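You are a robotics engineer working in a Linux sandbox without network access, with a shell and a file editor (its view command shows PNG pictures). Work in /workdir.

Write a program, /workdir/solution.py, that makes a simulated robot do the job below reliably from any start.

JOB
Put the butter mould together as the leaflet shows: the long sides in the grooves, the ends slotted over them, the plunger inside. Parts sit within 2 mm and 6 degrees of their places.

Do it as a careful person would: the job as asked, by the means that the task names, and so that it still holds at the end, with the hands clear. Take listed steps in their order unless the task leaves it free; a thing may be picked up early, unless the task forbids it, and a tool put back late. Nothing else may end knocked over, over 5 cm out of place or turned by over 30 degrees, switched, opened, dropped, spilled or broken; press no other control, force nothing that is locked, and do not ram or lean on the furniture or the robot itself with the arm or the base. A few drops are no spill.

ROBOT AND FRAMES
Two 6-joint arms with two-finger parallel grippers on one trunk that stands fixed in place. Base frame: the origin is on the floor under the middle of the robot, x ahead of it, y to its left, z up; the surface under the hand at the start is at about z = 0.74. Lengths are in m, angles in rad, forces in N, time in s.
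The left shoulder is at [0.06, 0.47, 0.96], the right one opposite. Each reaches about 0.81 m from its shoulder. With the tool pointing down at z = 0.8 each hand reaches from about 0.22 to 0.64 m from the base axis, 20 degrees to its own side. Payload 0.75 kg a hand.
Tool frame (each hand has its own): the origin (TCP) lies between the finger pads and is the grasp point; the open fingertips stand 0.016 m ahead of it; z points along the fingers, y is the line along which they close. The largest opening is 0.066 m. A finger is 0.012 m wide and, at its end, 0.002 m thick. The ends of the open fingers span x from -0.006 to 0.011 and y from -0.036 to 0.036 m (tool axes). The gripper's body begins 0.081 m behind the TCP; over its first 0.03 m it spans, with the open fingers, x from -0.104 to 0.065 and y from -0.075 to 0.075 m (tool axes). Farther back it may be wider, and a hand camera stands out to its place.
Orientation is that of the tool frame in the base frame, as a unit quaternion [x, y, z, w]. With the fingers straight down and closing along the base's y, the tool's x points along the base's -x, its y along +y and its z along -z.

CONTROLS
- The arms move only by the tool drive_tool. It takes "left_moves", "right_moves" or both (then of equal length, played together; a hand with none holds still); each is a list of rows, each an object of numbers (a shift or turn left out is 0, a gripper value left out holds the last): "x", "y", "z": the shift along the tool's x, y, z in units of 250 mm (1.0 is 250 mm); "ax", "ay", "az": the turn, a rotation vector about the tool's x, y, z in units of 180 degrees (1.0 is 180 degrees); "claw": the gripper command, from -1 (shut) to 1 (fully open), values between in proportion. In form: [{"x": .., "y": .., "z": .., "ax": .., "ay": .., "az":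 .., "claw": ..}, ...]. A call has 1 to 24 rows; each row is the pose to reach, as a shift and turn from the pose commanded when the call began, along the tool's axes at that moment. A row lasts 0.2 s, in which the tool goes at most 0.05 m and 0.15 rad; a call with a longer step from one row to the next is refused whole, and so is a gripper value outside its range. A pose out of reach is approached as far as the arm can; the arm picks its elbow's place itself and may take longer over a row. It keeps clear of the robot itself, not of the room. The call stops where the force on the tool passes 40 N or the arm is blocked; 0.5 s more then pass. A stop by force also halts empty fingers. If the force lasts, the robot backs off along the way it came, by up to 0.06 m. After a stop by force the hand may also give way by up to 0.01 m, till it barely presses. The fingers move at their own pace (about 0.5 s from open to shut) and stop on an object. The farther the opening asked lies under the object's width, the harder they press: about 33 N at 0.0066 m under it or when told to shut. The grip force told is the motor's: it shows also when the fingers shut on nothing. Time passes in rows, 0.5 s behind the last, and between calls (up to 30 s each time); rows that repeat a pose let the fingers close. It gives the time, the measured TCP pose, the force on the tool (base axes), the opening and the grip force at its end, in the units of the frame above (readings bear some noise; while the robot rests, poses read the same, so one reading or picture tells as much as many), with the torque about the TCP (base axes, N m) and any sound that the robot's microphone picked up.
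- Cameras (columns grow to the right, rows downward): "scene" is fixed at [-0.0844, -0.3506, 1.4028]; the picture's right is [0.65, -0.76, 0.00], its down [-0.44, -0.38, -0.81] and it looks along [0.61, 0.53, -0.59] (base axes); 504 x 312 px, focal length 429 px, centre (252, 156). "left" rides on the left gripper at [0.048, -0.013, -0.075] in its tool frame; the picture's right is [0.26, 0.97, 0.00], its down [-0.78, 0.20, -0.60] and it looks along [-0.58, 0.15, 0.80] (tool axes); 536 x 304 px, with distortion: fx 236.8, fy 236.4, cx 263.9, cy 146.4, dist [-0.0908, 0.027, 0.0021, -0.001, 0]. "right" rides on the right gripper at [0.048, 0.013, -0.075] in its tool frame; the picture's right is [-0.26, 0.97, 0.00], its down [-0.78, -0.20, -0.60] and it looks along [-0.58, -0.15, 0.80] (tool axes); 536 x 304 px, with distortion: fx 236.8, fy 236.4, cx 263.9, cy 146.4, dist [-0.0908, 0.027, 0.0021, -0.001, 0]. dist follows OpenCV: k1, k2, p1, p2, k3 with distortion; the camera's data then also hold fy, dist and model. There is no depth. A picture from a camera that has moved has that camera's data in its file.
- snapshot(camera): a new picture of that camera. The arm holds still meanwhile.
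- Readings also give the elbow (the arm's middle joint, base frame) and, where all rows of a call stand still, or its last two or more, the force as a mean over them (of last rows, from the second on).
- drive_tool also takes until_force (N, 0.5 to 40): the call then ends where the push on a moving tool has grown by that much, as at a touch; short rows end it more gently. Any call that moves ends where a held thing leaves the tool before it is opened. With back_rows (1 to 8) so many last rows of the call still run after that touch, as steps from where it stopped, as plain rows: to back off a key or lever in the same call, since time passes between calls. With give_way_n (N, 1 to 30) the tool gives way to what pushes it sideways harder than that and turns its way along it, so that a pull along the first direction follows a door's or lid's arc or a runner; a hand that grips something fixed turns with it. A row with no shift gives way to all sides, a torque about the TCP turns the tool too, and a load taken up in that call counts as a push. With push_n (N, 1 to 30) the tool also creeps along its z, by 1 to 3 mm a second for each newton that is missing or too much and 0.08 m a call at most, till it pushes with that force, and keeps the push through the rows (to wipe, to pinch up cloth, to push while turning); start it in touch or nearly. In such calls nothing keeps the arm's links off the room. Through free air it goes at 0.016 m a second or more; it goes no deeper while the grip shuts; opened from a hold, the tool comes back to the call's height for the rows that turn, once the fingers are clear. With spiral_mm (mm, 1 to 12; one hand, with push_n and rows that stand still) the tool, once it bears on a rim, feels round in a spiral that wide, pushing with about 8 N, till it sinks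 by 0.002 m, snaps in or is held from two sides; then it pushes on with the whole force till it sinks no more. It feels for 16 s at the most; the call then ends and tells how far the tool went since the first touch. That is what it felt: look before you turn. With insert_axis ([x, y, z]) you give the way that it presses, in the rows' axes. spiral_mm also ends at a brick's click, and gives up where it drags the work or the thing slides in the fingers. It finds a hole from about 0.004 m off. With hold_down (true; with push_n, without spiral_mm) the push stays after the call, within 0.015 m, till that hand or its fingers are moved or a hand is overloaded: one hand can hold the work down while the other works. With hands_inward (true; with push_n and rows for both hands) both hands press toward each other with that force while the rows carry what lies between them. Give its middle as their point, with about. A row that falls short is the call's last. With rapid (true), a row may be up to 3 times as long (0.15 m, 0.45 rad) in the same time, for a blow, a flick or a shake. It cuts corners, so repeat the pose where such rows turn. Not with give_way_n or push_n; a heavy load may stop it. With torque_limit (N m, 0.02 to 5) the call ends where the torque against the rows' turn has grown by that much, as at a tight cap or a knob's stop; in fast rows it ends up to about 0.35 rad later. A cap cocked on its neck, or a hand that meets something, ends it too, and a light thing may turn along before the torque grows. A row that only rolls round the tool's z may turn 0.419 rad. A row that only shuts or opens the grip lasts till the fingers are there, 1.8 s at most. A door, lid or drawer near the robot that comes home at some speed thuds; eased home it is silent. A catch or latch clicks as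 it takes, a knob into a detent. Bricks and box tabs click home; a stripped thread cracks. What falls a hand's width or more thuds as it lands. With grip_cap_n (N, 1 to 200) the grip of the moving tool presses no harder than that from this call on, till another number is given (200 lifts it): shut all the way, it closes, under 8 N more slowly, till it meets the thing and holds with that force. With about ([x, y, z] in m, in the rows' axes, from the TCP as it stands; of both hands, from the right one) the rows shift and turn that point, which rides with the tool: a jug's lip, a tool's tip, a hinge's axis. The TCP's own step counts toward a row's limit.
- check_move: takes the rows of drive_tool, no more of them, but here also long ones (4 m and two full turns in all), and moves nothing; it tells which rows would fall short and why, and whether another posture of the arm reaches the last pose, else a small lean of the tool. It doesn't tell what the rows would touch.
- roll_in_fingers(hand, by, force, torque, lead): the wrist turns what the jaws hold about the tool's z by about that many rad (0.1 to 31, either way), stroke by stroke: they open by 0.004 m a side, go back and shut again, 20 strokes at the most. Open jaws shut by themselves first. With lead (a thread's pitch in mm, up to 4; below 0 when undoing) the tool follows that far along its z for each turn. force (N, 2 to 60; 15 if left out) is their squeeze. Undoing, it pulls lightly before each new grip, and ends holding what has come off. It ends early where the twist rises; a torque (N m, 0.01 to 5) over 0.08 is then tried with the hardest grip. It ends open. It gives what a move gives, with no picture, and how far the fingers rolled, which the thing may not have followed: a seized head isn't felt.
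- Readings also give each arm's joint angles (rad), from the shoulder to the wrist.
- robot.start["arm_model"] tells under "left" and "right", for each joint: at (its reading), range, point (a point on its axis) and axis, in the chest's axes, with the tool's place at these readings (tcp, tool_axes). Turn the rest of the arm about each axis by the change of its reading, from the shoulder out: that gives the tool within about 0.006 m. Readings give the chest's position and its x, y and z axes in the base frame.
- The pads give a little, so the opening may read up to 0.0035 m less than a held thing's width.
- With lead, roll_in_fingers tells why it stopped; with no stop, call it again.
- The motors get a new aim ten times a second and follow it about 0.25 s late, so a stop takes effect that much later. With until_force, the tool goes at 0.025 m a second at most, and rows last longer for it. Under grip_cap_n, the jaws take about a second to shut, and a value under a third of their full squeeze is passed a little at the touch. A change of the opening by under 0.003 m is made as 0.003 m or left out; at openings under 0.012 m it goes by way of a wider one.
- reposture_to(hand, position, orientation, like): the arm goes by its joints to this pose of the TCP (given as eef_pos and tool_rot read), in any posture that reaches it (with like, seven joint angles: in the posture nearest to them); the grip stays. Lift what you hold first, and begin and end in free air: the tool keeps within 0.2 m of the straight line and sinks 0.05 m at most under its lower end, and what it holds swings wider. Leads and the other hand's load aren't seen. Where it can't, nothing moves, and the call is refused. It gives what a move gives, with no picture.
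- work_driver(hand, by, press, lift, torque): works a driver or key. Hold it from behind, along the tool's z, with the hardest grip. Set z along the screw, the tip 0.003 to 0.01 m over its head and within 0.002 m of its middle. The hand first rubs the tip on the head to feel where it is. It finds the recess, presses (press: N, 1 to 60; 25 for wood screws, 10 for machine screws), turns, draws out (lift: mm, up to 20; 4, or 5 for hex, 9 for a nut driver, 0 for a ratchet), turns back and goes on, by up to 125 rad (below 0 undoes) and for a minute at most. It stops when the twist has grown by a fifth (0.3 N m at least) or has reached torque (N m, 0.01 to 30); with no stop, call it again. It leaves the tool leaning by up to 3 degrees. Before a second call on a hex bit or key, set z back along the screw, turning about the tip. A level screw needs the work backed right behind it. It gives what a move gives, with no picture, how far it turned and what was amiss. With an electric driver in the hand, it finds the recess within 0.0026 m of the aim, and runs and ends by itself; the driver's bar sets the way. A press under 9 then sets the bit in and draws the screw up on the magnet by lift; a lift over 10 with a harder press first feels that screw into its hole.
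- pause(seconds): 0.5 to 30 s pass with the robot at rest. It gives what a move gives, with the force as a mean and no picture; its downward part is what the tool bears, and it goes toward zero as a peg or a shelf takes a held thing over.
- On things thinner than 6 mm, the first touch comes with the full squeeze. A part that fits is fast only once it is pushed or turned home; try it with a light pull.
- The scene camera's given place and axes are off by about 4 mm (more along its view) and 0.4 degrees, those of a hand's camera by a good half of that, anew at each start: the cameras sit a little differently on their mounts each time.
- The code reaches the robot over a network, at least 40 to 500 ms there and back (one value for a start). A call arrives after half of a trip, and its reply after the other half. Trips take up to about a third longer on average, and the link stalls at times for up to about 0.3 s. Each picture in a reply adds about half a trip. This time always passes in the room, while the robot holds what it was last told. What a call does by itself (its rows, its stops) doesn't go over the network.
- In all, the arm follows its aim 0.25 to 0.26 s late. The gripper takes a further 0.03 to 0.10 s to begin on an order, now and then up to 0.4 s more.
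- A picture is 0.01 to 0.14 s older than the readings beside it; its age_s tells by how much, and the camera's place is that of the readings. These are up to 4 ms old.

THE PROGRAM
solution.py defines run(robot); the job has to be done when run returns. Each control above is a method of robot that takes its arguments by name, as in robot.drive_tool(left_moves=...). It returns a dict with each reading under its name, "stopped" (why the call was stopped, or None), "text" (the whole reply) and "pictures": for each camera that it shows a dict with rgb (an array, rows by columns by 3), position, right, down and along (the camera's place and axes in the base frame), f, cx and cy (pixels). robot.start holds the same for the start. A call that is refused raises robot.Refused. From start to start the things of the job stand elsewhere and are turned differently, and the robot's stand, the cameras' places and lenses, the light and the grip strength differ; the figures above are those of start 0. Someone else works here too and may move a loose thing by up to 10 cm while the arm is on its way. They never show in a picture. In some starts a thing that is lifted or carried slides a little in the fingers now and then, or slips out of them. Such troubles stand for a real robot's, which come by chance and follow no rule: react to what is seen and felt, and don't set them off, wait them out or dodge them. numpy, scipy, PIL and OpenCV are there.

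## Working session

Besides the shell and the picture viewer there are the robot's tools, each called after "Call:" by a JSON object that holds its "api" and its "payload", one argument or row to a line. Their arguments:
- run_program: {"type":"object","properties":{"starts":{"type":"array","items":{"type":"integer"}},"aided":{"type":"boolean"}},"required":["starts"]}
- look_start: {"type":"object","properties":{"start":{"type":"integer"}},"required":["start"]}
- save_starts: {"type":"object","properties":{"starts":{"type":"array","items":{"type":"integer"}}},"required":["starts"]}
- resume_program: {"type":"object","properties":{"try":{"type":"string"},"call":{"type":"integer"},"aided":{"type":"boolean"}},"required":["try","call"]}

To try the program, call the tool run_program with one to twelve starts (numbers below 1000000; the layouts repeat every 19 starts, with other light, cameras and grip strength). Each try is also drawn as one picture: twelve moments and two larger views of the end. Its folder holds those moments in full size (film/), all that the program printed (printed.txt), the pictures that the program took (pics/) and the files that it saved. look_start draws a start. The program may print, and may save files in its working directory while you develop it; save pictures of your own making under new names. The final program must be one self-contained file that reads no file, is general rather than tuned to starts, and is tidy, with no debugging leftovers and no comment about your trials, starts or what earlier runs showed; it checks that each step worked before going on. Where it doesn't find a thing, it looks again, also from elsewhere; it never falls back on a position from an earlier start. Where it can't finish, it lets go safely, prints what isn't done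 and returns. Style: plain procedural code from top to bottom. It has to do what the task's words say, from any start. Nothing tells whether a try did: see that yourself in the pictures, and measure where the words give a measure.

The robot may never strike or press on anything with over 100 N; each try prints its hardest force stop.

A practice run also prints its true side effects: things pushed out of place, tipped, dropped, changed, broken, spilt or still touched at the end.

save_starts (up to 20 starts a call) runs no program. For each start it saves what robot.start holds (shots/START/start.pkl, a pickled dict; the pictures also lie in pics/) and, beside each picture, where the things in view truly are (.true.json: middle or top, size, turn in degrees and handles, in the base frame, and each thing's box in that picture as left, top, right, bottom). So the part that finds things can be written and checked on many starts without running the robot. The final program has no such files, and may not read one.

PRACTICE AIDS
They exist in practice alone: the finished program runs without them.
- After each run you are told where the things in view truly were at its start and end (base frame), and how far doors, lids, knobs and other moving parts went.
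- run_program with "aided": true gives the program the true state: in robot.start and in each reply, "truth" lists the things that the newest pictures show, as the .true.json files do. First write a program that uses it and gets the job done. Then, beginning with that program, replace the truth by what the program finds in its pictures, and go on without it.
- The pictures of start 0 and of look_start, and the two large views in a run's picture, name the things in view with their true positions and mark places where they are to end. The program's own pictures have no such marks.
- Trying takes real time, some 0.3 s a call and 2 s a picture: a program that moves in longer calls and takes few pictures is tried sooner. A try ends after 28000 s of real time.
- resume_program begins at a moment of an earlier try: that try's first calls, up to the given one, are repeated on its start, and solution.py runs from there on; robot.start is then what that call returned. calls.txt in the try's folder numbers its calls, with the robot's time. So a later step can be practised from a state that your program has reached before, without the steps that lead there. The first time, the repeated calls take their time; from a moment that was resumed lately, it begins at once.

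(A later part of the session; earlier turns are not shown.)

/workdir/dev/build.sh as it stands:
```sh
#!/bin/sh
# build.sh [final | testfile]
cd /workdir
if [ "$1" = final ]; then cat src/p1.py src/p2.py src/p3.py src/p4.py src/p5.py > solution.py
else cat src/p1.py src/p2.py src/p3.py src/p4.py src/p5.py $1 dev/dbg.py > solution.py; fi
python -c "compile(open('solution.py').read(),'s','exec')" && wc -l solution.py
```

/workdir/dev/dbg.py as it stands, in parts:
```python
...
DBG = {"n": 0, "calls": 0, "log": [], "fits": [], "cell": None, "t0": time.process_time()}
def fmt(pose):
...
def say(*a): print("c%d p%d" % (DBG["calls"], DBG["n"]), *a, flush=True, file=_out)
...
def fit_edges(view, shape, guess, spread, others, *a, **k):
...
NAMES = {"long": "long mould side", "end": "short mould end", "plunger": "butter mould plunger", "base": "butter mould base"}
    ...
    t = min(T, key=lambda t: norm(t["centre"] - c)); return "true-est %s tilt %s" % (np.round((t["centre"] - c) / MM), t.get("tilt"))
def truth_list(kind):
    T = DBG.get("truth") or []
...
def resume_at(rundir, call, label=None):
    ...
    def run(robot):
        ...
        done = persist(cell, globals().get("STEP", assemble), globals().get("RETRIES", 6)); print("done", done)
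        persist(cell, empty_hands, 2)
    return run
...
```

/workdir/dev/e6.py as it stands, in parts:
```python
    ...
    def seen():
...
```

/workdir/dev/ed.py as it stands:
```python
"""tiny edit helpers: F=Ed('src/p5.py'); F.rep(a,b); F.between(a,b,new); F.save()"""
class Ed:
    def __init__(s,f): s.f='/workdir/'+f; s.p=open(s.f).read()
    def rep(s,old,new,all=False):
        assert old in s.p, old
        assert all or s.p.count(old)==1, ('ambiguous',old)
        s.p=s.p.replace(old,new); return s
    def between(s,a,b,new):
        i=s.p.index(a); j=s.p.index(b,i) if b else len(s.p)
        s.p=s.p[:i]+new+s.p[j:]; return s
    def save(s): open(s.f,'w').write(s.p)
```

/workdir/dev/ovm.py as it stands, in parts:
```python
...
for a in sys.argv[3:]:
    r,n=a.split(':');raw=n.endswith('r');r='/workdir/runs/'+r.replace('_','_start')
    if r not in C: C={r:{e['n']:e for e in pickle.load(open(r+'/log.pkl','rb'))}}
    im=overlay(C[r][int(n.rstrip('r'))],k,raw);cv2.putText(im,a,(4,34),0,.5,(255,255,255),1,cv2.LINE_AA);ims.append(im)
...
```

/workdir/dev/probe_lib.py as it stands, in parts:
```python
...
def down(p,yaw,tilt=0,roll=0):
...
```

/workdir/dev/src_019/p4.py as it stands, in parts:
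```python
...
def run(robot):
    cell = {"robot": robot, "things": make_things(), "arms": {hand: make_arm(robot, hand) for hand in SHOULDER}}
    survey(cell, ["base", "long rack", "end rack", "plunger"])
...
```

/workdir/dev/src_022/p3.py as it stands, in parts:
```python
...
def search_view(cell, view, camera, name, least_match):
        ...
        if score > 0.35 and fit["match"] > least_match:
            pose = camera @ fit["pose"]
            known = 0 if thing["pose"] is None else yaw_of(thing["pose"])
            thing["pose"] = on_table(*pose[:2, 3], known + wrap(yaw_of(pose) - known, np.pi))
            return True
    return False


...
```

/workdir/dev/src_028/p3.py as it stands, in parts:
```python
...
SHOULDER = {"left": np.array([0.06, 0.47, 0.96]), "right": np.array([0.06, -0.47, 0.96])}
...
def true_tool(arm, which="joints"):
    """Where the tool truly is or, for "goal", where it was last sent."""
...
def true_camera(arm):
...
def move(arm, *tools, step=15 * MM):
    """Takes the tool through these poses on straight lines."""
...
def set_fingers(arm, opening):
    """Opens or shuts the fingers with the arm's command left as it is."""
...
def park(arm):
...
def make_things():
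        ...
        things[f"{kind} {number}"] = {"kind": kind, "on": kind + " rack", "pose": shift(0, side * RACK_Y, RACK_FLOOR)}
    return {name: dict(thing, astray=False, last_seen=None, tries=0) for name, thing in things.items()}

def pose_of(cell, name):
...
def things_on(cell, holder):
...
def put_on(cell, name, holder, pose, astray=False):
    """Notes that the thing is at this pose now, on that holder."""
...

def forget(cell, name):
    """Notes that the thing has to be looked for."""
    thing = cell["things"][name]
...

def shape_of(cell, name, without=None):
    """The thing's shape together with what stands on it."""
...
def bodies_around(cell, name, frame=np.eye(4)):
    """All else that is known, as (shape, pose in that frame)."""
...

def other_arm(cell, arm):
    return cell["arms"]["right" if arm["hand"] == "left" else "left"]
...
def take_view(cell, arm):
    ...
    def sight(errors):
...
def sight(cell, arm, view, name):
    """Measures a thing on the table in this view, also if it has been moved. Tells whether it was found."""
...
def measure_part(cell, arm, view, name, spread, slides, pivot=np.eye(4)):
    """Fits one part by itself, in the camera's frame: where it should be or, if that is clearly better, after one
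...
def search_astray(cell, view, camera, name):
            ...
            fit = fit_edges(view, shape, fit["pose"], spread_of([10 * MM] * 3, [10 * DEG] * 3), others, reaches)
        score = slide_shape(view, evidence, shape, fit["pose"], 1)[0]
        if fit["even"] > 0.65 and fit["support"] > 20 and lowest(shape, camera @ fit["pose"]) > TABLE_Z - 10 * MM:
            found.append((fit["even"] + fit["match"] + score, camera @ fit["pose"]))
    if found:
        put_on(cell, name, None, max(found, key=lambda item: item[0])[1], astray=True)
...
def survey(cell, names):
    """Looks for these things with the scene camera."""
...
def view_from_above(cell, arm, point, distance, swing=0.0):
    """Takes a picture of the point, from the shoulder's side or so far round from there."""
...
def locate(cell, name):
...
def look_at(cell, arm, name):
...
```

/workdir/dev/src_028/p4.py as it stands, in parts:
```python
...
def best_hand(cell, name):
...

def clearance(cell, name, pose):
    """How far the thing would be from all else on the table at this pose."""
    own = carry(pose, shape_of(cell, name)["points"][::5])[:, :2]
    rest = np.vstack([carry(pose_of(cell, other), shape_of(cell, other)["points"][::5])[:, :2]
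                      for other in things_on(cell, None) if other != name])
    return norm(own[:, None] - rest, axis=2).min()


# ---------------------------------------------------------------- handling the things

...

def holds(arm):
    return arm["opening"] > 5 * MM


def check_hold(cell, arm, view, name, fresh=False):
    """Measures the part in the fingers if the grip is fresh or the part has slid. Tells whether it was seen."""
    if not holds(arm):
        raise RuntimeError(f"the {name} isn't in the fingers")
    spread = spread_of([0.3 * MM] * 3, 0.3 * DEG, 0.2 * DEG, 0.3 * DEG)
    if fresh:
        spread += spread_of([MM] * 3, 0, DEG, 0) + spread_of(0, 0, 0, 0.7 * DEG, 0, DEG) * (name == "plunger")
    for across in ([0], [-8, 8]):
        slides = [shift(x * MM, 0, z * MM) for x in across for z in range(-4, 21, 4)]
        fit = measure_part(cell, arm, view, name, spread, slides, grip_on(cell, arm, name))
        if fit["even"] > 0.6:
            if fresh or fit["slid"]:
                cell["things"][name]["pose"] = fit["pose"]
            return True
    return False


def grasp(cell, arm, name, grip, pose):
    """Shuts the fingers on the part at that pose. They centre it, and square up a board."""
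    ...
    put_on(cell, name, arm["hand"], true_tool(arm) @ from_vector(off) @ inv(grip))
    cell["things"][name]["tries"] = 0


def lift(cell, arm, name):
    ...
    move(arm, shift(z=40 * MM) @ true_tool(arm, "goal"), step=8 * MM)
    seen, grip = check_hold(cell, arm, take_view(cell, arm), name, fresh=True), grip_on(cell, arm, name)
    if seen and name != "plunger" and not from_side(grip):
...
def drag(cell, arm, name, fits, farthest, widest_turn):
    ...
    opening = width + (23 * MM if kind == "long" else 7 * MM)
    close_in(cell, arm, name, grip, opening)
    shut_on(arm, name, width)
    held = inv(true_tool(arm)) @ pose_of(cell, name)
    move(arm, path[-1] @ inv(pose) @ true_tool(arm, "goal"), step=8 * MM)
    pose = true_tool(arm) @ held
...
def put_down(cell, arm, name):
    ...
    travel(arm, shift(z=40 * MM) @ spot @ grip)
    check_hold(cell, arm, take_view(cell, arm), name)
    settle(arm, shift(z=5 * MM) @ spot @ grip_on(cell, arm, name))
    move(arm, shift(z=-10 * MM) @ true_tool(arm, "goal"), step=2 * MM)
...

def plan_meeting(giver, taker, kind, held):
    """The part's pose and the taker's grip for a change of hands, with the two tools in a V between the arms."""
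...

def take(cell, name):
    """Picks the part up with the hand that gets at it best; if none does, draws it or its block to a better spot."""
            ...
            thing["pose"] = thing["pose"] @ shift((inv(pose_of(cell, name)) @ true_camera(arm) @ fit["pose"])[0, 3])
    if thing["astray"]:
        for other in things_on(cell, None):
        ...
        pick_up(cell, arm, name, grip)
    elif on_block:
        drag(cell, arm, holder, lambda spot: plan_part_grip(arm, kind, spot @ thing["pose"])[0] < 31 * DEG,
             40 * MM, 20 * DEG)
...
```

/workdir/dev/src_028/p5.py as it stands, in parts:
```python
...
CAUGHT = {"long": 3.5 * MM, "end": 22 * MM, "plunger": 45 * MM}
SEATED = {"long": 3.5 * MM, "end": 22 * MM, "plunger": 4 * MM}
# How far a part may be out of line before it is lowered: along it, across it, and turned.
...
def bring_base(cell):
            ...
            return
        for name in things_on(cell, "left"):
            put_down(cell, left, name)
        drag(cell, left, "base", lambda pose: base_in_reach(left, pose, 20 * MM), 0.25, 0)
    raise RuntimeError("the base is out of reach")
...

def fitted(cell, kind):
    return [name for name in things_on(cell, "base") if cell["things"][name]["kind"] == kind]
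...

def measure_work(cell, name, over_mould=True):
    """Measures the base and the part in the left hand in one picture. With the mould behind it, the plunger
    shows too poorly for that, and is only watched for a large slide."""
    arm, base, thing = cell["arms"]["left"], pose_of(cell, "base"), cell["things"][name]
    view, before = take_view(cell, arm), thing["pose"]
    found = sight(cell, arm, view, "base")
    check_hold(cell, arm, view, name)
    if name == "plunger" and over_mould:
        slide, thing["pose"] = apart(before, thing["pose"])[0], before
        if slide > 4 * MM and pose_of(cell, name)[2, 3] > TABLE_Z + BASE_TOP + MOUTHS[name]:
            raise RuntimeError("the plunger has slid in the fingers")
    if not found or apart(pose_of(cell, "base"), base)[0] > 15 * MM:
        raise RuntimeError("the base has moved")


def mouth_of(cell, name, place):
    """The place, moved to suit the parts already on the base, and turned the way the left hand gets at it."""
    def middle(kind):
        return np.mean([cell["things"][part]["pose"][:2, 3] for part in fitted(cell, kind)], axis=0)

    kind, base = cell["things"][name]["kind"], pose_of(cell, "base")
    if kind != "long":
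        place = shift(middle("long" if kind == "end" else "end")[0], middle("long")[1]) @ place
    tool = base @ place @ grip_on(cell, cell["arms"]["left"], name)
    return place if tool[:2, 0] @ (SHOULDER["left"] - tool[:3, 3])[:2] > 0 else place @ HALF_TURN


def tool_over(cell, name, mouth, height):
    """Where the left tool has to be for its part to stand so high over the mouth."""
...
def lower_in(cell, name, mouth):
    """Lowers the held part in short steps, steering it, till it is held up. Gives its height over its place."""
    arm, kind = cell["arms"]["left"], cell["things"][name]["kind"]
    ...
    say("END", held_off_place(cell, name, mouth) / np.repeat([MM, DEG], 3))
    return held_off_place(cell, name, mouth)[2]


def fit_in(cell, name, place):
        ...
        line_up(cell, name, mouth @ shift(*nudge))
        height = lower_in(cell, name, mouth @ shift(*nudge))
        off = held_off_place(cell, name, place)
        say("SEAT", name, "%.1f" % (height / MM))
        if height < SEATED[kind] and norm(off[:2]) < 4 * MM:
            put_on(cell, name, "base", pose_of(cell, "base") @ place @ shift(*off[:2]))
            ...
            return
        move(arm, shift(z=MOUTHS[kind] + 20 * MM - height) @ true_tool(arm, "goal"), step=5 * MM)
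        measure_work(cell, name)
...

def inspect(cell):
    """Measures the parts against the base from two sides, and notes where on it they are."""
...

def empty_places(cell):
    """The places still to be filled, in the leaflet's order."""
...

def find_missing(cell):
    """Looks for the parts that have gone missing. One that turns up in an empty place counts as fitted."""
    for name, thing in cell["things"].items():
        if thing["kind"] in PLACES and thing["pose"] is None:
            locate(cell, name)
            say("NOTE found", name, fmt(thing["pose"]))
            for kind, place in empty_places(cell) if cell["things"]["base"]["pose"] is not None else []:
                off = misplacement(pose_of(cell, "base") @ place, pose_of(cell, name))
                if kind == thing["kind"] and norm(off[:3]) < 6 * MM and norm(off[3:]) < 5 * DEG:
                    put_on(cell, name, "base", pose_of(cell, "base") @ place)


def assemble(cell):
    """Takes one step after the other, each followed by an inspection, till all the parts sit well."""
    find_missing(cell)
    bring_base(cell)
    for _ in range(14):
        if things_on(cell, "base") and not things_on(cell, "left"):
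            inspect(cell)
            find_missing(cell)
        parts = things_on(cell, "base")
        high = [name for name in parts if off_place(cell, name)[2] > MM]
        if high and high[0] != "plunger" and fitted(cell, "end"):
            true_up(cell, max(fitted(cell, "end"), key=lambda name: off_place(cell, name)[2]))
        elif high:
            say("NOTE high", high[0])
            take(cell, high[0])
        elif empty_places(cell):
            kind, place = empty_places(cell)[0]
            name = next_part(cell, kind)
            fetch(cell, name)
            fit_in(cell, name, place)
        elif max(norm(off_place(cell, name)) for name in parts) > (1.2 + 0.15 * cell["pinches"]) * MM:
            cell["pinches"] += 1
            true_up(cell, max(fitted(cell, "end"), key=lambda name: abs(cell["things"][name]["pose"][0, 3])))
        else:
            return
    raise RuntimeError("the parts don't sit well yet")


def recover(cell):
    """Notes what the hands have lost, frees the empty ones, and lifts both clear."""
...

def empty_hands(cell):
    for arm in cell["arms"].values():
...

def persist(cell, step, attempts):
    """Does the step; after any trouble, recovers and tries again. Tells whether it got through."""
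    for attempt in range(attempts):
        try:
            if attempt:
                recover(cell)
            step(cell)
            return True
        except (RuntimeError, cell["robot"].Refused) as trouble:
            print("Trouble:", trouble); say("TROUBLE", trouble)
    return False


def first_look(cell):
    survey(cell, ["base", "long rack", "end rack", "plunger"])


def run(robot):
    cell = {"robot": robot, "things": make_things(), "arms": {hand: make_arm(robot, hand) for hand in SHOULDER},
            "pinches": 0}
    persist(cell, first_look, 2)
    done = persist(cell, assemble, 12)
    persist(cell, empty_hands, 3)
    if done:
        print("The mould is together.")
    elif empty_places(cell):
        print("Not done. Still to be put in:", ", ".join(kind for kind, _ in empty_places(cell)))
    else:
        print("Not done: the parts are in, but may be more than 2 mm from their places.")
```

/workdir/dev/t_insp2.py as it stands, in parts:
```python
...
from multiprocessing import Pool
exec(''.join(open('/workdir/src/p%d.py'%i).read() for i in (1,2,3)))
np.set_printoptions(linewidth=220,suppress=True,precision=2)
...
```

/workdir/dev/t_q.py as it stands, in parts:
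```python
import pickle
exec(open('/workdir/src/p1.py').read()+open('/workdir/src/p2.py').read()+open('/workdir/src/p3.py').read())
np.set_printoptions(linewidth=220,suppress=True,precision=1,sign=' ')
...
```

```bash
cd /workdir; cat > /tmp/e1.py <<'EOF'
exec(open('/workdir/dev/ed.py').read())
F=Ed('src/p3.py')
F.rep("dict(thing, astray=False, last_seen=None, tries=0)","dict(thing, astray=False, last_seen=None, tries=0, pinches=0)")
F.rep('''def shape_of(cell, name, without=None):''','''def lose(cell, name):
    """Gives up on a thing that doesn't show as expected: first on what stood on it, the next time on itself."""
    for part in things_on(cell, name) or [name]:
        forget(cell, part)
    raise RuntimeError(f"the {name} isn't as it was")


def shape_of(cell, name, without=None):''')
F.rep('''def other_arm(cell, arm):''','''def clearance(cell, name, pose):
    """How far the thing would be, at this pose, from all else that is known."""
    own = cKDTree(carry(pose, shape_of(cell, name)["points"][::5])[:, :2])
    return min((own.query(carry(body, shape["points"][::5])[:, :2])[0].min()
                for shape, body in bodies_around(cell, name)), default=1.0)


def other_arm(cell, arm):''')
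F.rep('''        score = slide_shape(view, evidence, shape, fit["pose"], 1)[0]
        if fit["even"] > 0.65 and fit["support"] > 20 and lowest(shape, camera @ fit["pose"]) > TABLE_Z - 10 * MM:
            found.append((fit["even"] + fit["match"] + score, camera @ fit["pose"]))
''','''        pose = camera @ fit["pose"]
        foot = lowest(shape, pose) - TABLE_Z
        rests = abs(foot) < 10 * MM or (0 < foot < 0.09 and clearance(cell, name, pose) < 30 * MM)
        if rests and fit["even"] > 0.65 and fit["support"] > 20:
            found.append((fit["even"] + fit["match"] + slide_shape(view, evidence, shape, fit["pose"], 1)[0], pose))
''')
F.rep('''    forget(cell, name)
    raise RuntimeError(f"the {name} isn't where it was")''','''    return lose(cell, name)''')
F.save()

F=Ed('src/p4.py')
F.between('def clearance(cell, name, pose):','# ---------------------------------------------------------------- handling','')
F.between('def check_hold(','def grasp(','''def check_hold(cell, arm, view, name, fresh=False):
    """Measures the part in the fingers if the grip is fresh or the part has slid. Tells whether it was seen."""
    spread = spread_of([0.3 * MM] * 3, 0.3 * DEG, 0.2 * DEG, 0.3 * DEG)
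    if fresh:
        spread += spread_of([MM] * 3, 0, DEG, 0) + spread_of(0, 0, 0, 0.7 * DEG, 0, 4 * DEG) * (name == "plunger")
    for others in ([(0, 0)], [(-8, 0), (8, 0), (0, -6), (0, 6)]):
        slides = [shift(x * MM, 0, z * MM) @ turn("y", pitch * DEG) for x, pitch in others for z in range(-4, 21, 4)]
        fit = measure_part(cell, arm, view, name, spread, slides, grip_on(cell, arm, name))
        if fit["even"] > 0.6:
            if fresh or fit["slid"]:
                cell["things"][name]["pose"] = fit["pose"]
            return True
    return False


''')
F.rep('''def holds(arm):
    return arm["opening"] > 5 * MM
''','''def holds(arm):
    return arm["opening"] > 5 * MM


def view_with(cell, arm, name):
    """A view from the hand that should be holding the part."""
    if not holds(arm):
        raise RuntimeError(f"the {name} isn't in the fingers")
    return take_view(cell, arm)
''')
F.rep('''check_hold(cell, arm, take_view(cell, arm), name, fresh=True), grip_on''','''check_hold(cell, arm, view_with(cell, arm, name), name, fresh=True), grip_on''')
F.rep('''    check_hold(cell, arm, take_view(cell, arm), name)
''','''    check_hold(cell, arm, view_with(cell, arm, name), name)
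''')
F.rep('''    cell["things"][name]["tries"] = 0
''','''    cell["things"][name].update(tries=0, pinches=0)
''')
F.rep('''    close_in(cell, arm, name, grip, opening)
    shut_on(arm, name, width)
    held =''','''    close_in(cell, arm, name, grip, opening)
    move(arm, true_tool(arm, "goal") @ shift(z=3 * MM), step=MM)
    shut_on(arm, name, width)
    held =''')
F.rep('''def plan_meeting(''','''def free_hands(cell):
    for arm in cell["arms"].values():
        for name in things_on(cell, arm["hand"]):
            put_down(cell, arm, name)


def plan_meeting(''')
F.between('def take(cell, name):','    if thing["astray"]:','''def find_on_block(cell, arm, view, name):
    """Notes how far a board has slid along its slot. One that leans in there counts as fallen."""
    thing = cell["things"][name]
    slides = [shift(x * MM) @ turn("x", roll * DEG) for x in range(-18, 19, 6) for roll in (0, -10, 10)]
    fit = measure_part(cell, arm, view, name, spread_of(MM, MM, 0.5 * MM, DEG, 0.3 * DEG, 0.5 * DEG), slides)
    pose = true_camera(arm) @ fit["pose"]
    if fit["even"] > 0.75 and pose[2, 2] < np.cos(5 * DEG):
        put_on(cell, name, None, pose, astray=True)
    elif fit["slid"]:
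        thing["pose"] = thing["pose"] @ shift((inv(pose_of(cell, name)) @ pose)[0, 3])


def take(cell, name):
    """Picks the part up with the hand that gets at it best; if none does, draws it or its block to a better spot."""
    thing = cell["things"][name]
    thing["tries"] += 1
    if thing["tries"] % 4 == 0:
        forget(cell, name)
    kind, holder = thing["kind"], thing["on"] or name
    free_hands(cell)
    locate(cell, holder)
    arm = best_hand(cell, name)[0]
    view = look_at(cell, arm, holder)
    if thing["on"] == kind + " rack":
        find_on_block(cell, arm, view, name)
''')
F.rep('''    elif on_block:
''','''    elif thing["on"] == kind + " rack":
''')
F.save()

F=Ed('src/p5.py')
F.rep('''SEATED = {"long": 3.5 * MM,''','''SEATED = {"long": 3 * MM,''')
F.rep('''        for name in things_on(cell, "left"):
            put_down(cell, left, name)
        drag(''','''        free_hands(cell)
        drag(''')
F.rep('''def fitted(cell, kind):''','''def standing_out(kind, off):
    """How far above its place the higher end of a part stands."""
    return off[2] + abs(off[4]) * {"long": LONG_LENGTH, "end": END_LENGTH, "plunger": 0}[kind] / 2


def fitted(cell, kind):''')
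F.between('def measure_work(','def tool_over(','''def measure_work(cell, name, over_mould=True):
    """Measures the base and the part in the left hand in one picture. With the mould behind it, the plunger
    shows too poorly for that."""
    arm, base = cell["arms"]["left"], pose_of(cell, "base")
    view = view_with(cell, arm, name)
    found = sight(cell, arm, view, "base")
    if name != "plunger" or not over_mould:
        check_hold(cell, arm, view, name, fresh=name == "plunger")
    if not found or apart(pose_of(cell, "base"), base)[0] > 15 * MM:
        raise RuntimeError("the base has moved")


def mouth_of(cell, name, place):
    """The place, moved to suit the parts already on the base, and turned the way the left hand gets at it.
    A long side is aimed a little farther out, as the arm gives toward its shoulder when it bears down."""
    def middle(kind):
        return np.mean([cell["things"][part]["pose"][:2, 3] for part in fitted(cell, kind)], axis=0)

    arm, kind = cell["arms"]["left"], cell["things"][name]["kind"]
    grip = grip_on(cell, arm, name)
    if kind != "long":
        place = shift(middle("long" if kind == "end" else "end")[0], middle("long")[1]) @ place
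    if toward_shoulder(arm, pose_of(cell, "base") @ place @ grip) < 0:
        place = place @ HALF_TURN
    return place @ shift(-0.7 * MM * grip[0, 0]) if kind == "long" else place


''')
F.rep('''steering it, till it is held up. Gives its height over its place."""''','''steering it, till it is held up."""''')
F.rep('''    return held_off_place(cell, name, mouth)[2]
''','')
F.rep('''        height = lower_in(cell, name, mouth @ shift(*nudge))
        off = held_off_place(cell, name, place)
        say("SEAT", name, "%.1f" % (height / MM))
        if height < SEATED[kind] and''','''        lower_in(cell, name, mouth @ shift(*nudge))
        off = held_off_place(cell, name, place)
        say("SEAT", name, "%.1f" % (standing_out(kind, off) / MM))
        if standing_out(kind, off) < SEATED[kind] and''')
F.rep("shift(z=MOUTHS[kind] + 20 * MM - height)","shift(z=MOUTHS[kind] + 20 * MM - off[2])")
F.between('def inspect(cell):','def empty_places(','''def view_mould(cell, swings):
    """Two views of the mould, each with the base's pose in it, fitted by the base's own edges alone."""
    arm, sights = cell["arms"]["left"], []
    spread = spread_of(MM, MM, 0.1 * MM, 0.05 * DEG, 0.05 * DEG, DEG)
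    for swing in swings:
        view = view_from_above(cell, arm, pose_of(cell, "base")[:3, 3] + [0, 0, 0.04], 0.21, swing * DEG)
        if sight(cell, arm, view, "base"):
            base = inv(true_camera(arm)) @ pose_of(cell, "base")
            parts = parts_seen(cell, base)
            sights.append((view, fit_edges(view, base_shape([]), base, spread, parts, (4, 4, 3, 2.5))["pose"]))
        if len(sights) == 2:
            return sights
    return lose(cell, "base")


def parts_seen(cell, base, without=None):
    """The parts on the base as (shape, pose in the camera's frame)."""
    parts = [cell["things"][name] for name in things_on(cell, "base") if name != without]
    return [(SHAPES[part["kind"]], base @ part["pose"]) for part in parts]


def fit_fitted(cell, sights, name, pose):
    """Fits a part near this pose on the base to the views in turn, the plunger by its knob. Gives how well it
    agrees with them, and its pose."""
    kind, scores = cell["things"][name]["kind"], []
    spread = spread_of(1.5 * MM, 1.5 * MM, 3 * MM, np.array([1, 2, 1]) * (0.1 if kind == "plunger" else 1) * DEG)
    for view, base in sights * 2:
        shape = knob_outline(view, base @ pose) if kind == "plunger" else SHAPES[kind]
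        others = [(base_shape([]), base)] + parts_seen(cell, base, name)
        fit = fit_edges(view, shape, base @ pose, spread, others, (5, 4, 3, 2.5))
        pose, spread = inv(base) @ fit["pose"], fit["spread"] + spread_of([0.5 * MM] * 3, [0.05 * DEG] * 3)
        scores.append(fit["even"])
    return np.mean(scores[len(sights):]), pose


def gauge(cell, sights, name):
    """Notes how the part sits in its place or, if it is lost, in an empty one. Tells whether it was seen there.
    A board that stands out, and that pressing won't bring home, counts as fallen."""
    thing = cell["things"][name]
    kind, middle = thing["kind"], shift(*middle_of(SHAPES[thing["kind"]]))
    places = [place_of(cell, name)] if thing["on"] else [place for its, place in empty_places(cell) if its == kind]
    for rise, place in product(np.arange(0, MOUTHS[kind], 6 * MM), places):
        score, pose = fit_fitted(cell, sights, name, place @ shift(z=rise))
        off = misplacement(place @ middle, pose @ middle)
        say("VIEW", name, "rise %.0f" % (rise / MM), "%.2f" % score, off / np.repeat([MM, DEG], 3))
        if score > 0.7 and norm(off[:2]) < 6 * MM:
            high = standing_out(kind, off) > 2.4 * MM
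            say("INSPECT", name, off / np.repeat([MM, DEG], 3), "top %.1f" % (standing_out(kind, off) / MM), truth_on_base(cell, name, place))
            if high and (kind == "long" or (kind == "end" and thing["pinches"] > 1)):
                say("NOTE high board", name)
                put_on(cell, name, None, pose_of(cell, "base") @ pose, astray=True)
            else:
                pose = place @ shift(*off[:2], max(off[2], 2 * MM) if high else 0)
                put_on(cell, name, "base", pose_of(cell, "base") @ pose)
            return True
    return False


def inspect(cell):
    """Measures the parts on the base, and looks there for lost ones. Looks again at one that doesn't show."""
    lost = [name for name, thing in cell["things"].items()
            if thing["kind"] in PLACES and thing["pose"] is None and thing["last_seen"] is not None]
    names = things_on(cell, "base") + lost
    for swings in ((-45, 45, -25, 25), (-20, 30, -55, 55)):
        if names:
            sights = view_mould(cell, swings)
            names = [name for name in names if not gauge(cell, sights, name) and name not in lost]
    for name in names:
        say("NOTE unseen", name)
        forget(cell, name)


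def off_place(cell, name):
    return misplacement(place_of(cell, name), cell["things"][name]["pose"])[:3]


def needs_pinch(cell, name):
    """Whether an end stands out, or an end or the plunger is too far aside. The grooves centre the long sides."""
    thing, off = cell["things"][name], off_place(cell, name)
    aside = norm(off[:2]) > (1.3 + 0.15 * thing["pinches"]) * MM
    return {"long": False, "end": off[2] > MM or (aside and abs(off[1]) > 0.6 * MM), "plunger": aside}[thing["kind"]]


def true_up(cell, name):
    """Pinches an end or the plunger's knob right at its place, which draws it there, and presses it down."""
    arm, thing, off = cell["arms"]["left"], cell["things"][name], off_place(cell, name)
    place, opening = place_of(cell, name), WIDTHS[thing["kind"]][0] + 14 * MM
    if name == "plunger":
        spot, top = place @ turn("z", np.arctan2(off[0], -off[1])), GRIPS[name]
    else:
        spot, top = place, shift(z=END_HEIGHT + off[2] + 4 * MM)
    grip = plan_grip(arm, pose_of(cell, "base") @ spot, top)
    if grip is None:
        raise RuntimeError(f"the {name} is out of reach")
    say("NOTE true up", name, off / MM)
    thing["pinches"] += 1
    close_in(cell, arm, "base", spot @ grip, opening, 0.3 * MM)
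    set_fingers(arm, 0)
    if off[2] > MM:
        move(arm, shift(z=-off[2] - 4 * MM) @ true_tool(arm, "goal"), step=1.5 * MM)
    thing["pose"] = place
    let_go(arm, opening)


''')
F.between('def find_missing(','def recover(','''def find_missing(cell):
    for name, thing in cell["things"].items():
        if thing["kind"] in PLACES and thing["pose"] is None:
            locate(cell, name)
            say("NOTE found", name, fmt(thing["pose"]))


def next_step(cell):
    """Mends what the inspection has found amiss, or else puts the next part in. Tells whether there was need."""
    order, gaps = list(PLACES), empty_places(cell)
    parts = [name for kind in order for name in fitted(cell, kind)]
    too_soon = [name for name in parts if gaps and order.index(cell["things"][name]["kind"]) > order.index(gaps[0][0])]
    askew = [name for name in parts if needs_pinch(cell, name)]
    if too_soon or ("plunger" in parts and off_place(cell, "plunger")[2] > MM):
        say("NOTE take off", parts[-1])
        take(cell, parts[-1])
    elif askew and not things_on(cell, "left"):
        true_up(cell, askew[0])
    elif gaps:
        kind, place = gaps[0]
        name = next_part(cell, kind)
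        fetch(cell, name)
        fit_in(cell, name, place)
    return bool(too_soon or askew or gaps or "plunger" not in things_on(cell, "base"))


def assemble(cell):
    """Takes one step after the other, each followed by an inspection, till all the parts sit well."""
    bring_base(cell)
    for _ in range(24):
        if not things_on(cell, "left"):
            inspect(cell)
        find_missing(cell)
        if not next_step(cell):
            return
    raise RuntimeError("the parts don't sit well yet")


''')
F.between('def empty_hands(','def run(','''def persist(cell, step, attempts):
    """Does the step; after any trouble, recovers and tries again, with empty hands if the trouble is the same as
    before. Tells whether it got through."""
    troubles = []
    for _ in range(attempts):
        try:
            if troubles:
                recover(cell)
            if len(troubles) > 1 and troubles[-1] == troubles[-2]:
                free_hands(cell)
            step(cell)
            return True
        except (RuntimeError, cell["robot"].Refused) as trouble:
            print("Trouble:", trouble); say("TROUBLE", trouble)
            troubles.append(str(trouble))
    return False


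def first_look(cell):
    names = ["base", "long rack", "end rack", "plunger"]
    survey(cell, names)
    for name in names:
        locate(cell, name)


def withdraw(cell):
    free_hands(cell)
    for arm in cell["arms"].values():
        park(arm)


''')
F.rep('''for hand in SHOULDER},
            "pinches": 0}''','''for hand in SHOULDER}}''')
F.rep("persist(cell, assemble, 12)","persist(cell, assemble, 16)")
F.rep("persist(cell, empty_hands, 3)","persist(cell, withdraw, 3)")
F.save()

F=Ed('dev/dbg.py')
F.rep("last_seen=None, tries=0)","last_seen=None, tries=0, pinches=0)")
F.rep("persist(cell, empty_hands, 2)","persist(cell, withdraw, 2)")
F.rep("def truth_list(kind):",'''def truth_on_base(cell, name, place):
    kind = cell["things"][name]["kind"]; T = DBG.get("truth") or []
    if isinstance(T, dict): T = T.get("things", [])
    tb = [t for t in T if t["name"] == NAMES["base"]]; tp = [t for t in T if t["name"] == NAMES[kind]]
    if not tb or not tp: return ""
    B = shift(*tb[0]["centre"]) @ turn("z", tb[0]["yaw"] * DEG) @ shift(z=-.011)
    if cell["things"]["base"]["pose"][:3, 0] @ B[:3, 0] < 0: B = B @ HALF_TURN
    F = inv(B @ place @ shift(z={"long": .03, "end": .0263, "plunger": .043}[kind]))
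    t = min(tp, key=lambda t: norm(carry(F, np.array(t["centre"]))))
    return "TRUE %s tilt %s" % (np.round(carry(F, np.array(t["centre"])) / MM, 1), t.get("tilt"))
def truth_list(kind):''')
F.save()
EOF
python /tmp/e1.py && sed -n '/^def next_step/,/^def recover/p' src/p5.py
```

```text
def next_step(cell):
    """Mends what the inspection has found amiss, or else puts the next part in. Tells whether there was need."""
    order, gaps = list(PLACES), empty_places(cell)
    parts = [name for kind in order for name in fitted(cell, kind)]
    too_soon = [name for name in parts if gaps and order.index(cell["things"][name]["kind"]) > order.index(gaps[0][0])]
    askew = [name for name in parts if needs_pinch(cell, name)]
    if too_soon or ("plunger" in parts and off_place(cell, "plunger")[2] > MM):
        say("NOTE take off", parts[-1])
        take(cell, parts[-1])
    elif askew and not things_on(cell, "left"):
        true_up(cell, askew[0])
    elif gaps:
        kind, place = gaps[0]
        name = next_part(cell, kind)
        fetch(cell, name)
        fit_in(cell, name, place)
    return bool(too_soon or askew or gaps or "plunger" not in things_on(cell, "base"))


def assemble(cell):
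    """Takes one step after the other, each followed by an inspection, till all the parts sit well."""
    bring_base(cell)
    for _ in range(24):
        if not things_on(cell, "left"):
            inspect(cell)
        find_missing(cell)
        if not next_step(cell):
            return
    raise RuntimeError("the parts don't sit well yet")


def recover(cell):
```

```bash
cd /workdir; cat > /tmp/e2.py <<'EOF'
exec(open('/workdir/dev/ed.py').read())
F=Ed('src/p5.py')
F.rep('''    return bool(too_soon or askew or gaps or "plunger" not in things_on(cell, "base"))
''','''    else:
        return False
    return True
''')
F.save()
EOF
python /tmp/e2.py; dev/build.sh
cat > dev/t_plg.py <<'EOF'
"plunger hold over clean table: re-run check_hold variants on logged pictures"
import sys,pickle
exec(''.join(open('/workdir/src/p%d.py'%i).read() for i in (1,2,3,4)))
np.set_printoptions(linewidth=200,suppress=True,precision=2)
d=sys.argv[1];L={e['n']:e for e in pickle.load(open('/workdir/runs/'+d+'/log.pkl','rb'))}
kind=sys.argv[2]
for n in map(int,sys.argv[3:]):
    e=L[n];v=make_view(e['picture']);hide_fingers(v,*e['fingers'])
    f=[f for f in e['fits'] if f['shape']['boxes'].shape==SHAPES[kind]['boxes'].shape and abs(f['shape']['boxes']-SHAPES[kind]['boxes']).max()<1e-5][0]
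    g=f['guess'];tool=e['fingers'][0]
    arm=dict(hand='left');cell={'things':{kind:dict(kind=kind,pose=g,on='left')}}
    true_camera=lambda a:np.eye(4);pose_of=lambda c,n:c['things'][n]['pose'];bodies_around=lambda *a:f['others'];grip_on=lambda c,a,n:inv(c['things'][n]['pose'])@tool
    _m=globals().setdefault('_m',measure_part)
    def measure_part(*a):
        r=_m(*a);print('   e%.2f s%.0f slid %s'%(r['even'],r['support'],r['slid']),to_vector(inv(g)@r['pose'])/np.repeat([MM,DEG],3));return r
    print(n,'logged e%.2f'%f['fit']['even'],to_vector(inv(g)@f['fit']['pose'])/np.repeat([MM,DEG],3));ok=check_hold(cell,arm,v,kind,True)
    print('   ->',ok,'grip',to_vector(grip_on(cell,arm,kind)@POINT_DOWN)/np.repeat([MM,DEG],3))
EOF
grep -n "plunger" runs/028_start13/dbg.txt | sed -n '8,32p' | cut -c1-170; python dev/t_plg.py 028_start13 plunger 113 116 119 122 125; sed -n '10,22p' runs/028_start3/dbg.txt | cut -c1-170; python dev/t_plg.py 028_start3 long 7 8 9
```

```text
1937 solution.py
329:c357 p112 CHECKPOINT fit_in plunger
331:c359 p113 part plunger ok e0.98 s55 moved [-0.0 -0.0 0.0 | -0.01 0.02 -0.03] true-est [-9.  2. -0.] tilt 0
333:c361 p114 part plunger SLID(0.68/18) e0.90 s28 moved [-0.9 -1.0 7.8 | -0.72 0.62 0.16] true-est [-9.  2. -1.] tilt 0
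334:c361 p114 TROUBLE the plunger has slid in the fingers
337:c369 p115 CHECKPOINT fetch plunger
338:c369 p115 CHECKPOINT fit_in plunger
340:c371 p116 part plunger ok e0.29 s21 moved [-0.1 -0.0 -0.1 | -0.01 0.04 -0.21] true-est [-9.  3. -2.] tilt 0
341:c371 p116 part plunger ok e0.29 s21 moved [-0.1 -0.0 -0.1 | -0.01 0.04 -0.21] true-est [-9.  3. -2.] tilt 0
343:c373 p117 part plunger SLID(0.52/14) e0.79 s37 moved [0.5 -5.4 -0.7 | -3.58 -0.37 -0.10] true-est [-9.  1. -2.] tilt 0
344:c373 p117 TROUBLE the plunger has slid in the fingers
347:c381 p118 CHECKPOINT fetch plunger
348:c381 p118 CHECKPOINT fit_in plunger
350:c383 p119 part plunger ok e0.29 s21 moved [-0.1 0.0 -0.1 | 0.00 0.02 -0.20] true-est [-9.  2. -2.] tilt 0
351:c383 p119 part plunger ok e0.29 s21 moved [-0.1 0.0 -0.1 | 0.00 0.02 -0.20] true-est [-9.  2. -2.] tilt 0
353:c385 p120 part plunger ok e0.45 s13 moved [-0.0 -0.0 -0.1 | -0.00 -0.00 -0.07] true-est [-9.  1. -2.] tilt 0
354:c385 p120 part plunger SLID(0.45/13) e0.96 s39 moved [-1.6 -7.3 5.6 | 0.39 1.10 -0.17] true-est [-9.  1. -2.] tilt 0
355:c385 p120 TROUBLE the plunger has slid in the fingers
358:c393 p121 CHECKPOINT fetch plunger
359:c393 p121 CHECKPOINT fit_in plunger
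361:c395 p122 part plunger ok e0.09 s7 moved [0.3 0.0 -0.1 | 0.02 -0.14 0.04] true-est [-9.  2. -8.] tilt 1
362:c395 p122 part plunger ok e0.09 s7 moved [0.3 0.0 -0.1 | 0.02 -0.14 0.04] true-est [-9.  2. -8.] tilt 1
364:c397 p123 part plunger ok e0.39 s11 moved [0.9 -0.0 0.0 | -0.01 -0.43 0.01] true-est [ -9.   1. -15.] tilt 1
365:c397 p123 part plunger SLID(0.39/11) e0.96 s37 moved [-0.8 -6.9 6.9 | 0.51 0.60 0.04] true-est [ -9.   1. -15.] tilt 1
366:c397 p123 TROUBLE the plunger has slid in the fingers
369:c405 p124 CHECKPOINT fetch plunger
c16 p6 CHECKPOINT fit_in long 1
c19 p7 sight left base ok fits 1 m0.90 s155 z1.1 moved [-0.0 -0.5 0.0 | 0.01 -0.00 0.37]
c19 p7 part long 1 ok e0.38 s44 moved [0.1 -0.6 -0.2 | 0.23 0.08 -0.56] true-est [-2.  5. -3.] tilt 7
c19 p7 part long 1 ok e0.38 s44 moved [0.1 -0.6 -0.2 | 0.23 0.08 -0.56] true-est [-2.  5. -3.] tilt 7
c21 p8 sight left base ok fits 1 m0.89 s167 z0.9 moved [0.5 -0.9 0.0 | 0.00 -0.00 -0.07]
c21 p8 part long 1 ok e0.35 s35 moved [0.1 -0.5 -0.1 | 0.20 0.04 -0.41] true-est [-3.  5. -3.] tilt 7
c21 p8 part long 1 ok e0.35 s35 moved [0.1 -0.5 -0.1 | 0.20 0.04 -0.41] true-est [-3.  5. -3.] tilt 7
c23 p9 sight left base ok fits 1 m0.95 s158 z1.8 moved [-0.4 -1.4 0.0 | 0.01 0.00 0.15]
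c23 p9 part long 1 ok e0.32 s31 moved [0.1 -0.5 -0.2 | 0.37 0.10 -0.57] true-est [-3.  5. -2.] tilt 6
c23 p9 part long 1 ok e0.32 s31 moved [0.1 -0.5 -0.2 | 0.37 0.10 -0.57] true-est [-3.  5. -2.] tilt 6
c23 p9 HOVER 0 [-4.12 -0.12 10.31  0.7  -0.09  0.11]
c26 p10 sight left base ok fits 3 m0.97 s178 z1.1 moved [0.1 3.2 -0.0 | 0.00 -0.00 -0.79]
c26 p10 part long 1 SLID(0.64/76) e0.92 s91 moved [-0.7 -0.3 -1.6 | -0.43 1.45 -0.13] true-est [-4.  6. -1.] tilt 2
7 logged e0.38 [ 0.08 -0.64 -0.21  0.23  0.08 -0.56]
   e0.44 s54 slid False [-0.76 -0.67 -1.04  0.22  1.43 -0.54]
   e0.95 s99 slid True [-3.9  -0.35 -3.27 -0.37  6.32 -0.1 ]
   -> True grip [-19.74  -0.    44.19  -9.48  -0.28 179.67]
8 logged e0.35 [ 0.05 -0.49 -0.12  0.2   0.04 -0.41]
   e0.39 s43 slid False [-0.75 -0.57 -1.    0.16  1.41 -0.46]
   e0.91 s80 slid True [-4.07 -0.34 -3.07 -0.34  6.46 -0.13]
   -> True grip [-19.48  -0.    43.88  -9.8    0.01 179.68]
9 logged e0.32 [ 0.11 -0.49 -0.23  0.37  0.1  -0.57]
   e0.46 s44 slid False [-0.47 -0.63 -0.97  0.29  1.12 -0.59]
   e0.93 s77 slid True [-3.5   0.01 -3.44 -0.13  6.09 -0.21]
   -> True grip [ -19.72   -0.21   44.38    9.32   -0.4  -179.73]Traceback (most recent call last):
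  File "/workdir/dev/t_plg.py", line 9, in <module>
    f=[f for f in e['fits'] if f['shape']['boxes'].shape==SHAPES[kind]['boxes'].shape and abs(f['shape']['boxes']-SHAPES[kind]['boxes']).max()<1e-5][0]
      ~~~~~~~~~~~~~~~~~~~~~~~~~~~~~~~~~~~~~~~~~~~~~~~~~~~~~~~~~~~~~~~~~~~~~~~~~~~~~~~~~~~~~~~~~~~~~~~~~~~~~~~~~~~~~~~~~~~~~~~~~~~~~~~~~~~~~~~~~~~~~~^^^
IndexError: list index out of range
```

```bash
cd /workdir; sed -i 's/max()<1e-5\]\[0\]/max()<3e-3][0]/' dev/t_plg.py; python dev/t_plg.py 028_start13 plunger 113 116 119 122 125 128; python dev/t_plg.py 028_start3 plunger 100 104 107
```

```text
113 logged e0.98 [-0.04 -0.03  0.04 -0.01  0.02 -0.03]
   e0.97 s55 slid False [-0.03 -0.05  0.09  0.06  0.03 -0.04]
   -> True grip [  0.07   1.02  70.62  -0.28  -0.27 -89.81]
116 logged e0.29 [-0.08 -0.01 -0.08 -0.01  0.04 -0.21]
   e0.97 s53 slid False [ 0.04 -0.07 -1.5   0.12 -0.15 -4.03]
   -> True grip [  0.16   1.06  72.27  -0.46  -0.17 -85.82]
119 logged e0.29 [-0.05  0.01 -0.07  0.    0.02 -0.2 ]
   e0.97 s52 slid False [ 0.05 -0.13 -1.53  0.13 -0.16 -4.16]
   -> True grip [  0.16   1.05  72.34  -0.48  -0.16 -85.69]
122 logged e0.09 [ 0.26  0.04 -0.11  0.02 -0.14  0.04]
   e0.98 s54 slid True [ 0.25 -0.06 -7.66 -0.19 -0.12 -7.65]
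   -> True grip [ -0.07   0.47  78.51  -0.21   0.05 -82.2 ]
125 logged e0.04 [-0.37 -0.   -0.04 -0.    0.18  0.01]
   e0.98 s56 slid True [ -0.1   -0.26 -14.6   -0.05  -0.02  -8.51]
   -> True grip [  0.09   0.83  85.47  -0.23  -0.14 -81.34]
128 logged e0.04 [-0.35 -0.   -0.04 -0.    0.18  0.01]
   e0.97 s55 slid True [ -0.1   -0.23 -14.58  -0.05  -0.07  -8.47]
   -> True grip [  0.17   0.74  85.48  -0.28  -0.1  -81.38]Traceback (most recent call last):
  File "/workdir/dev/t_plg.py", line 9, in <module>
    f=[f for f in e['fits'] if f['shape']['boxes'].shape==SHAPES[kind]['boxes'].shape and abs(f['shape']['boxes']-SHAPES[kind]['boxes']).max()<3e-3][0]
      ~~~~~~~~~~~~~~~~~~~~~~~~~~~~~~~~~~~~~~~~~~~~~~~~~~~~~~~~~~~~~~~~~~~~~~~~~~~~~~~~~~~~~~~~~~~~~~~~~~~~~~~~~~~~~~~~~~~~~~~~~~~~~~~~~~~~~~~~~~~~~~^^^
IndexError: list index out of range
```

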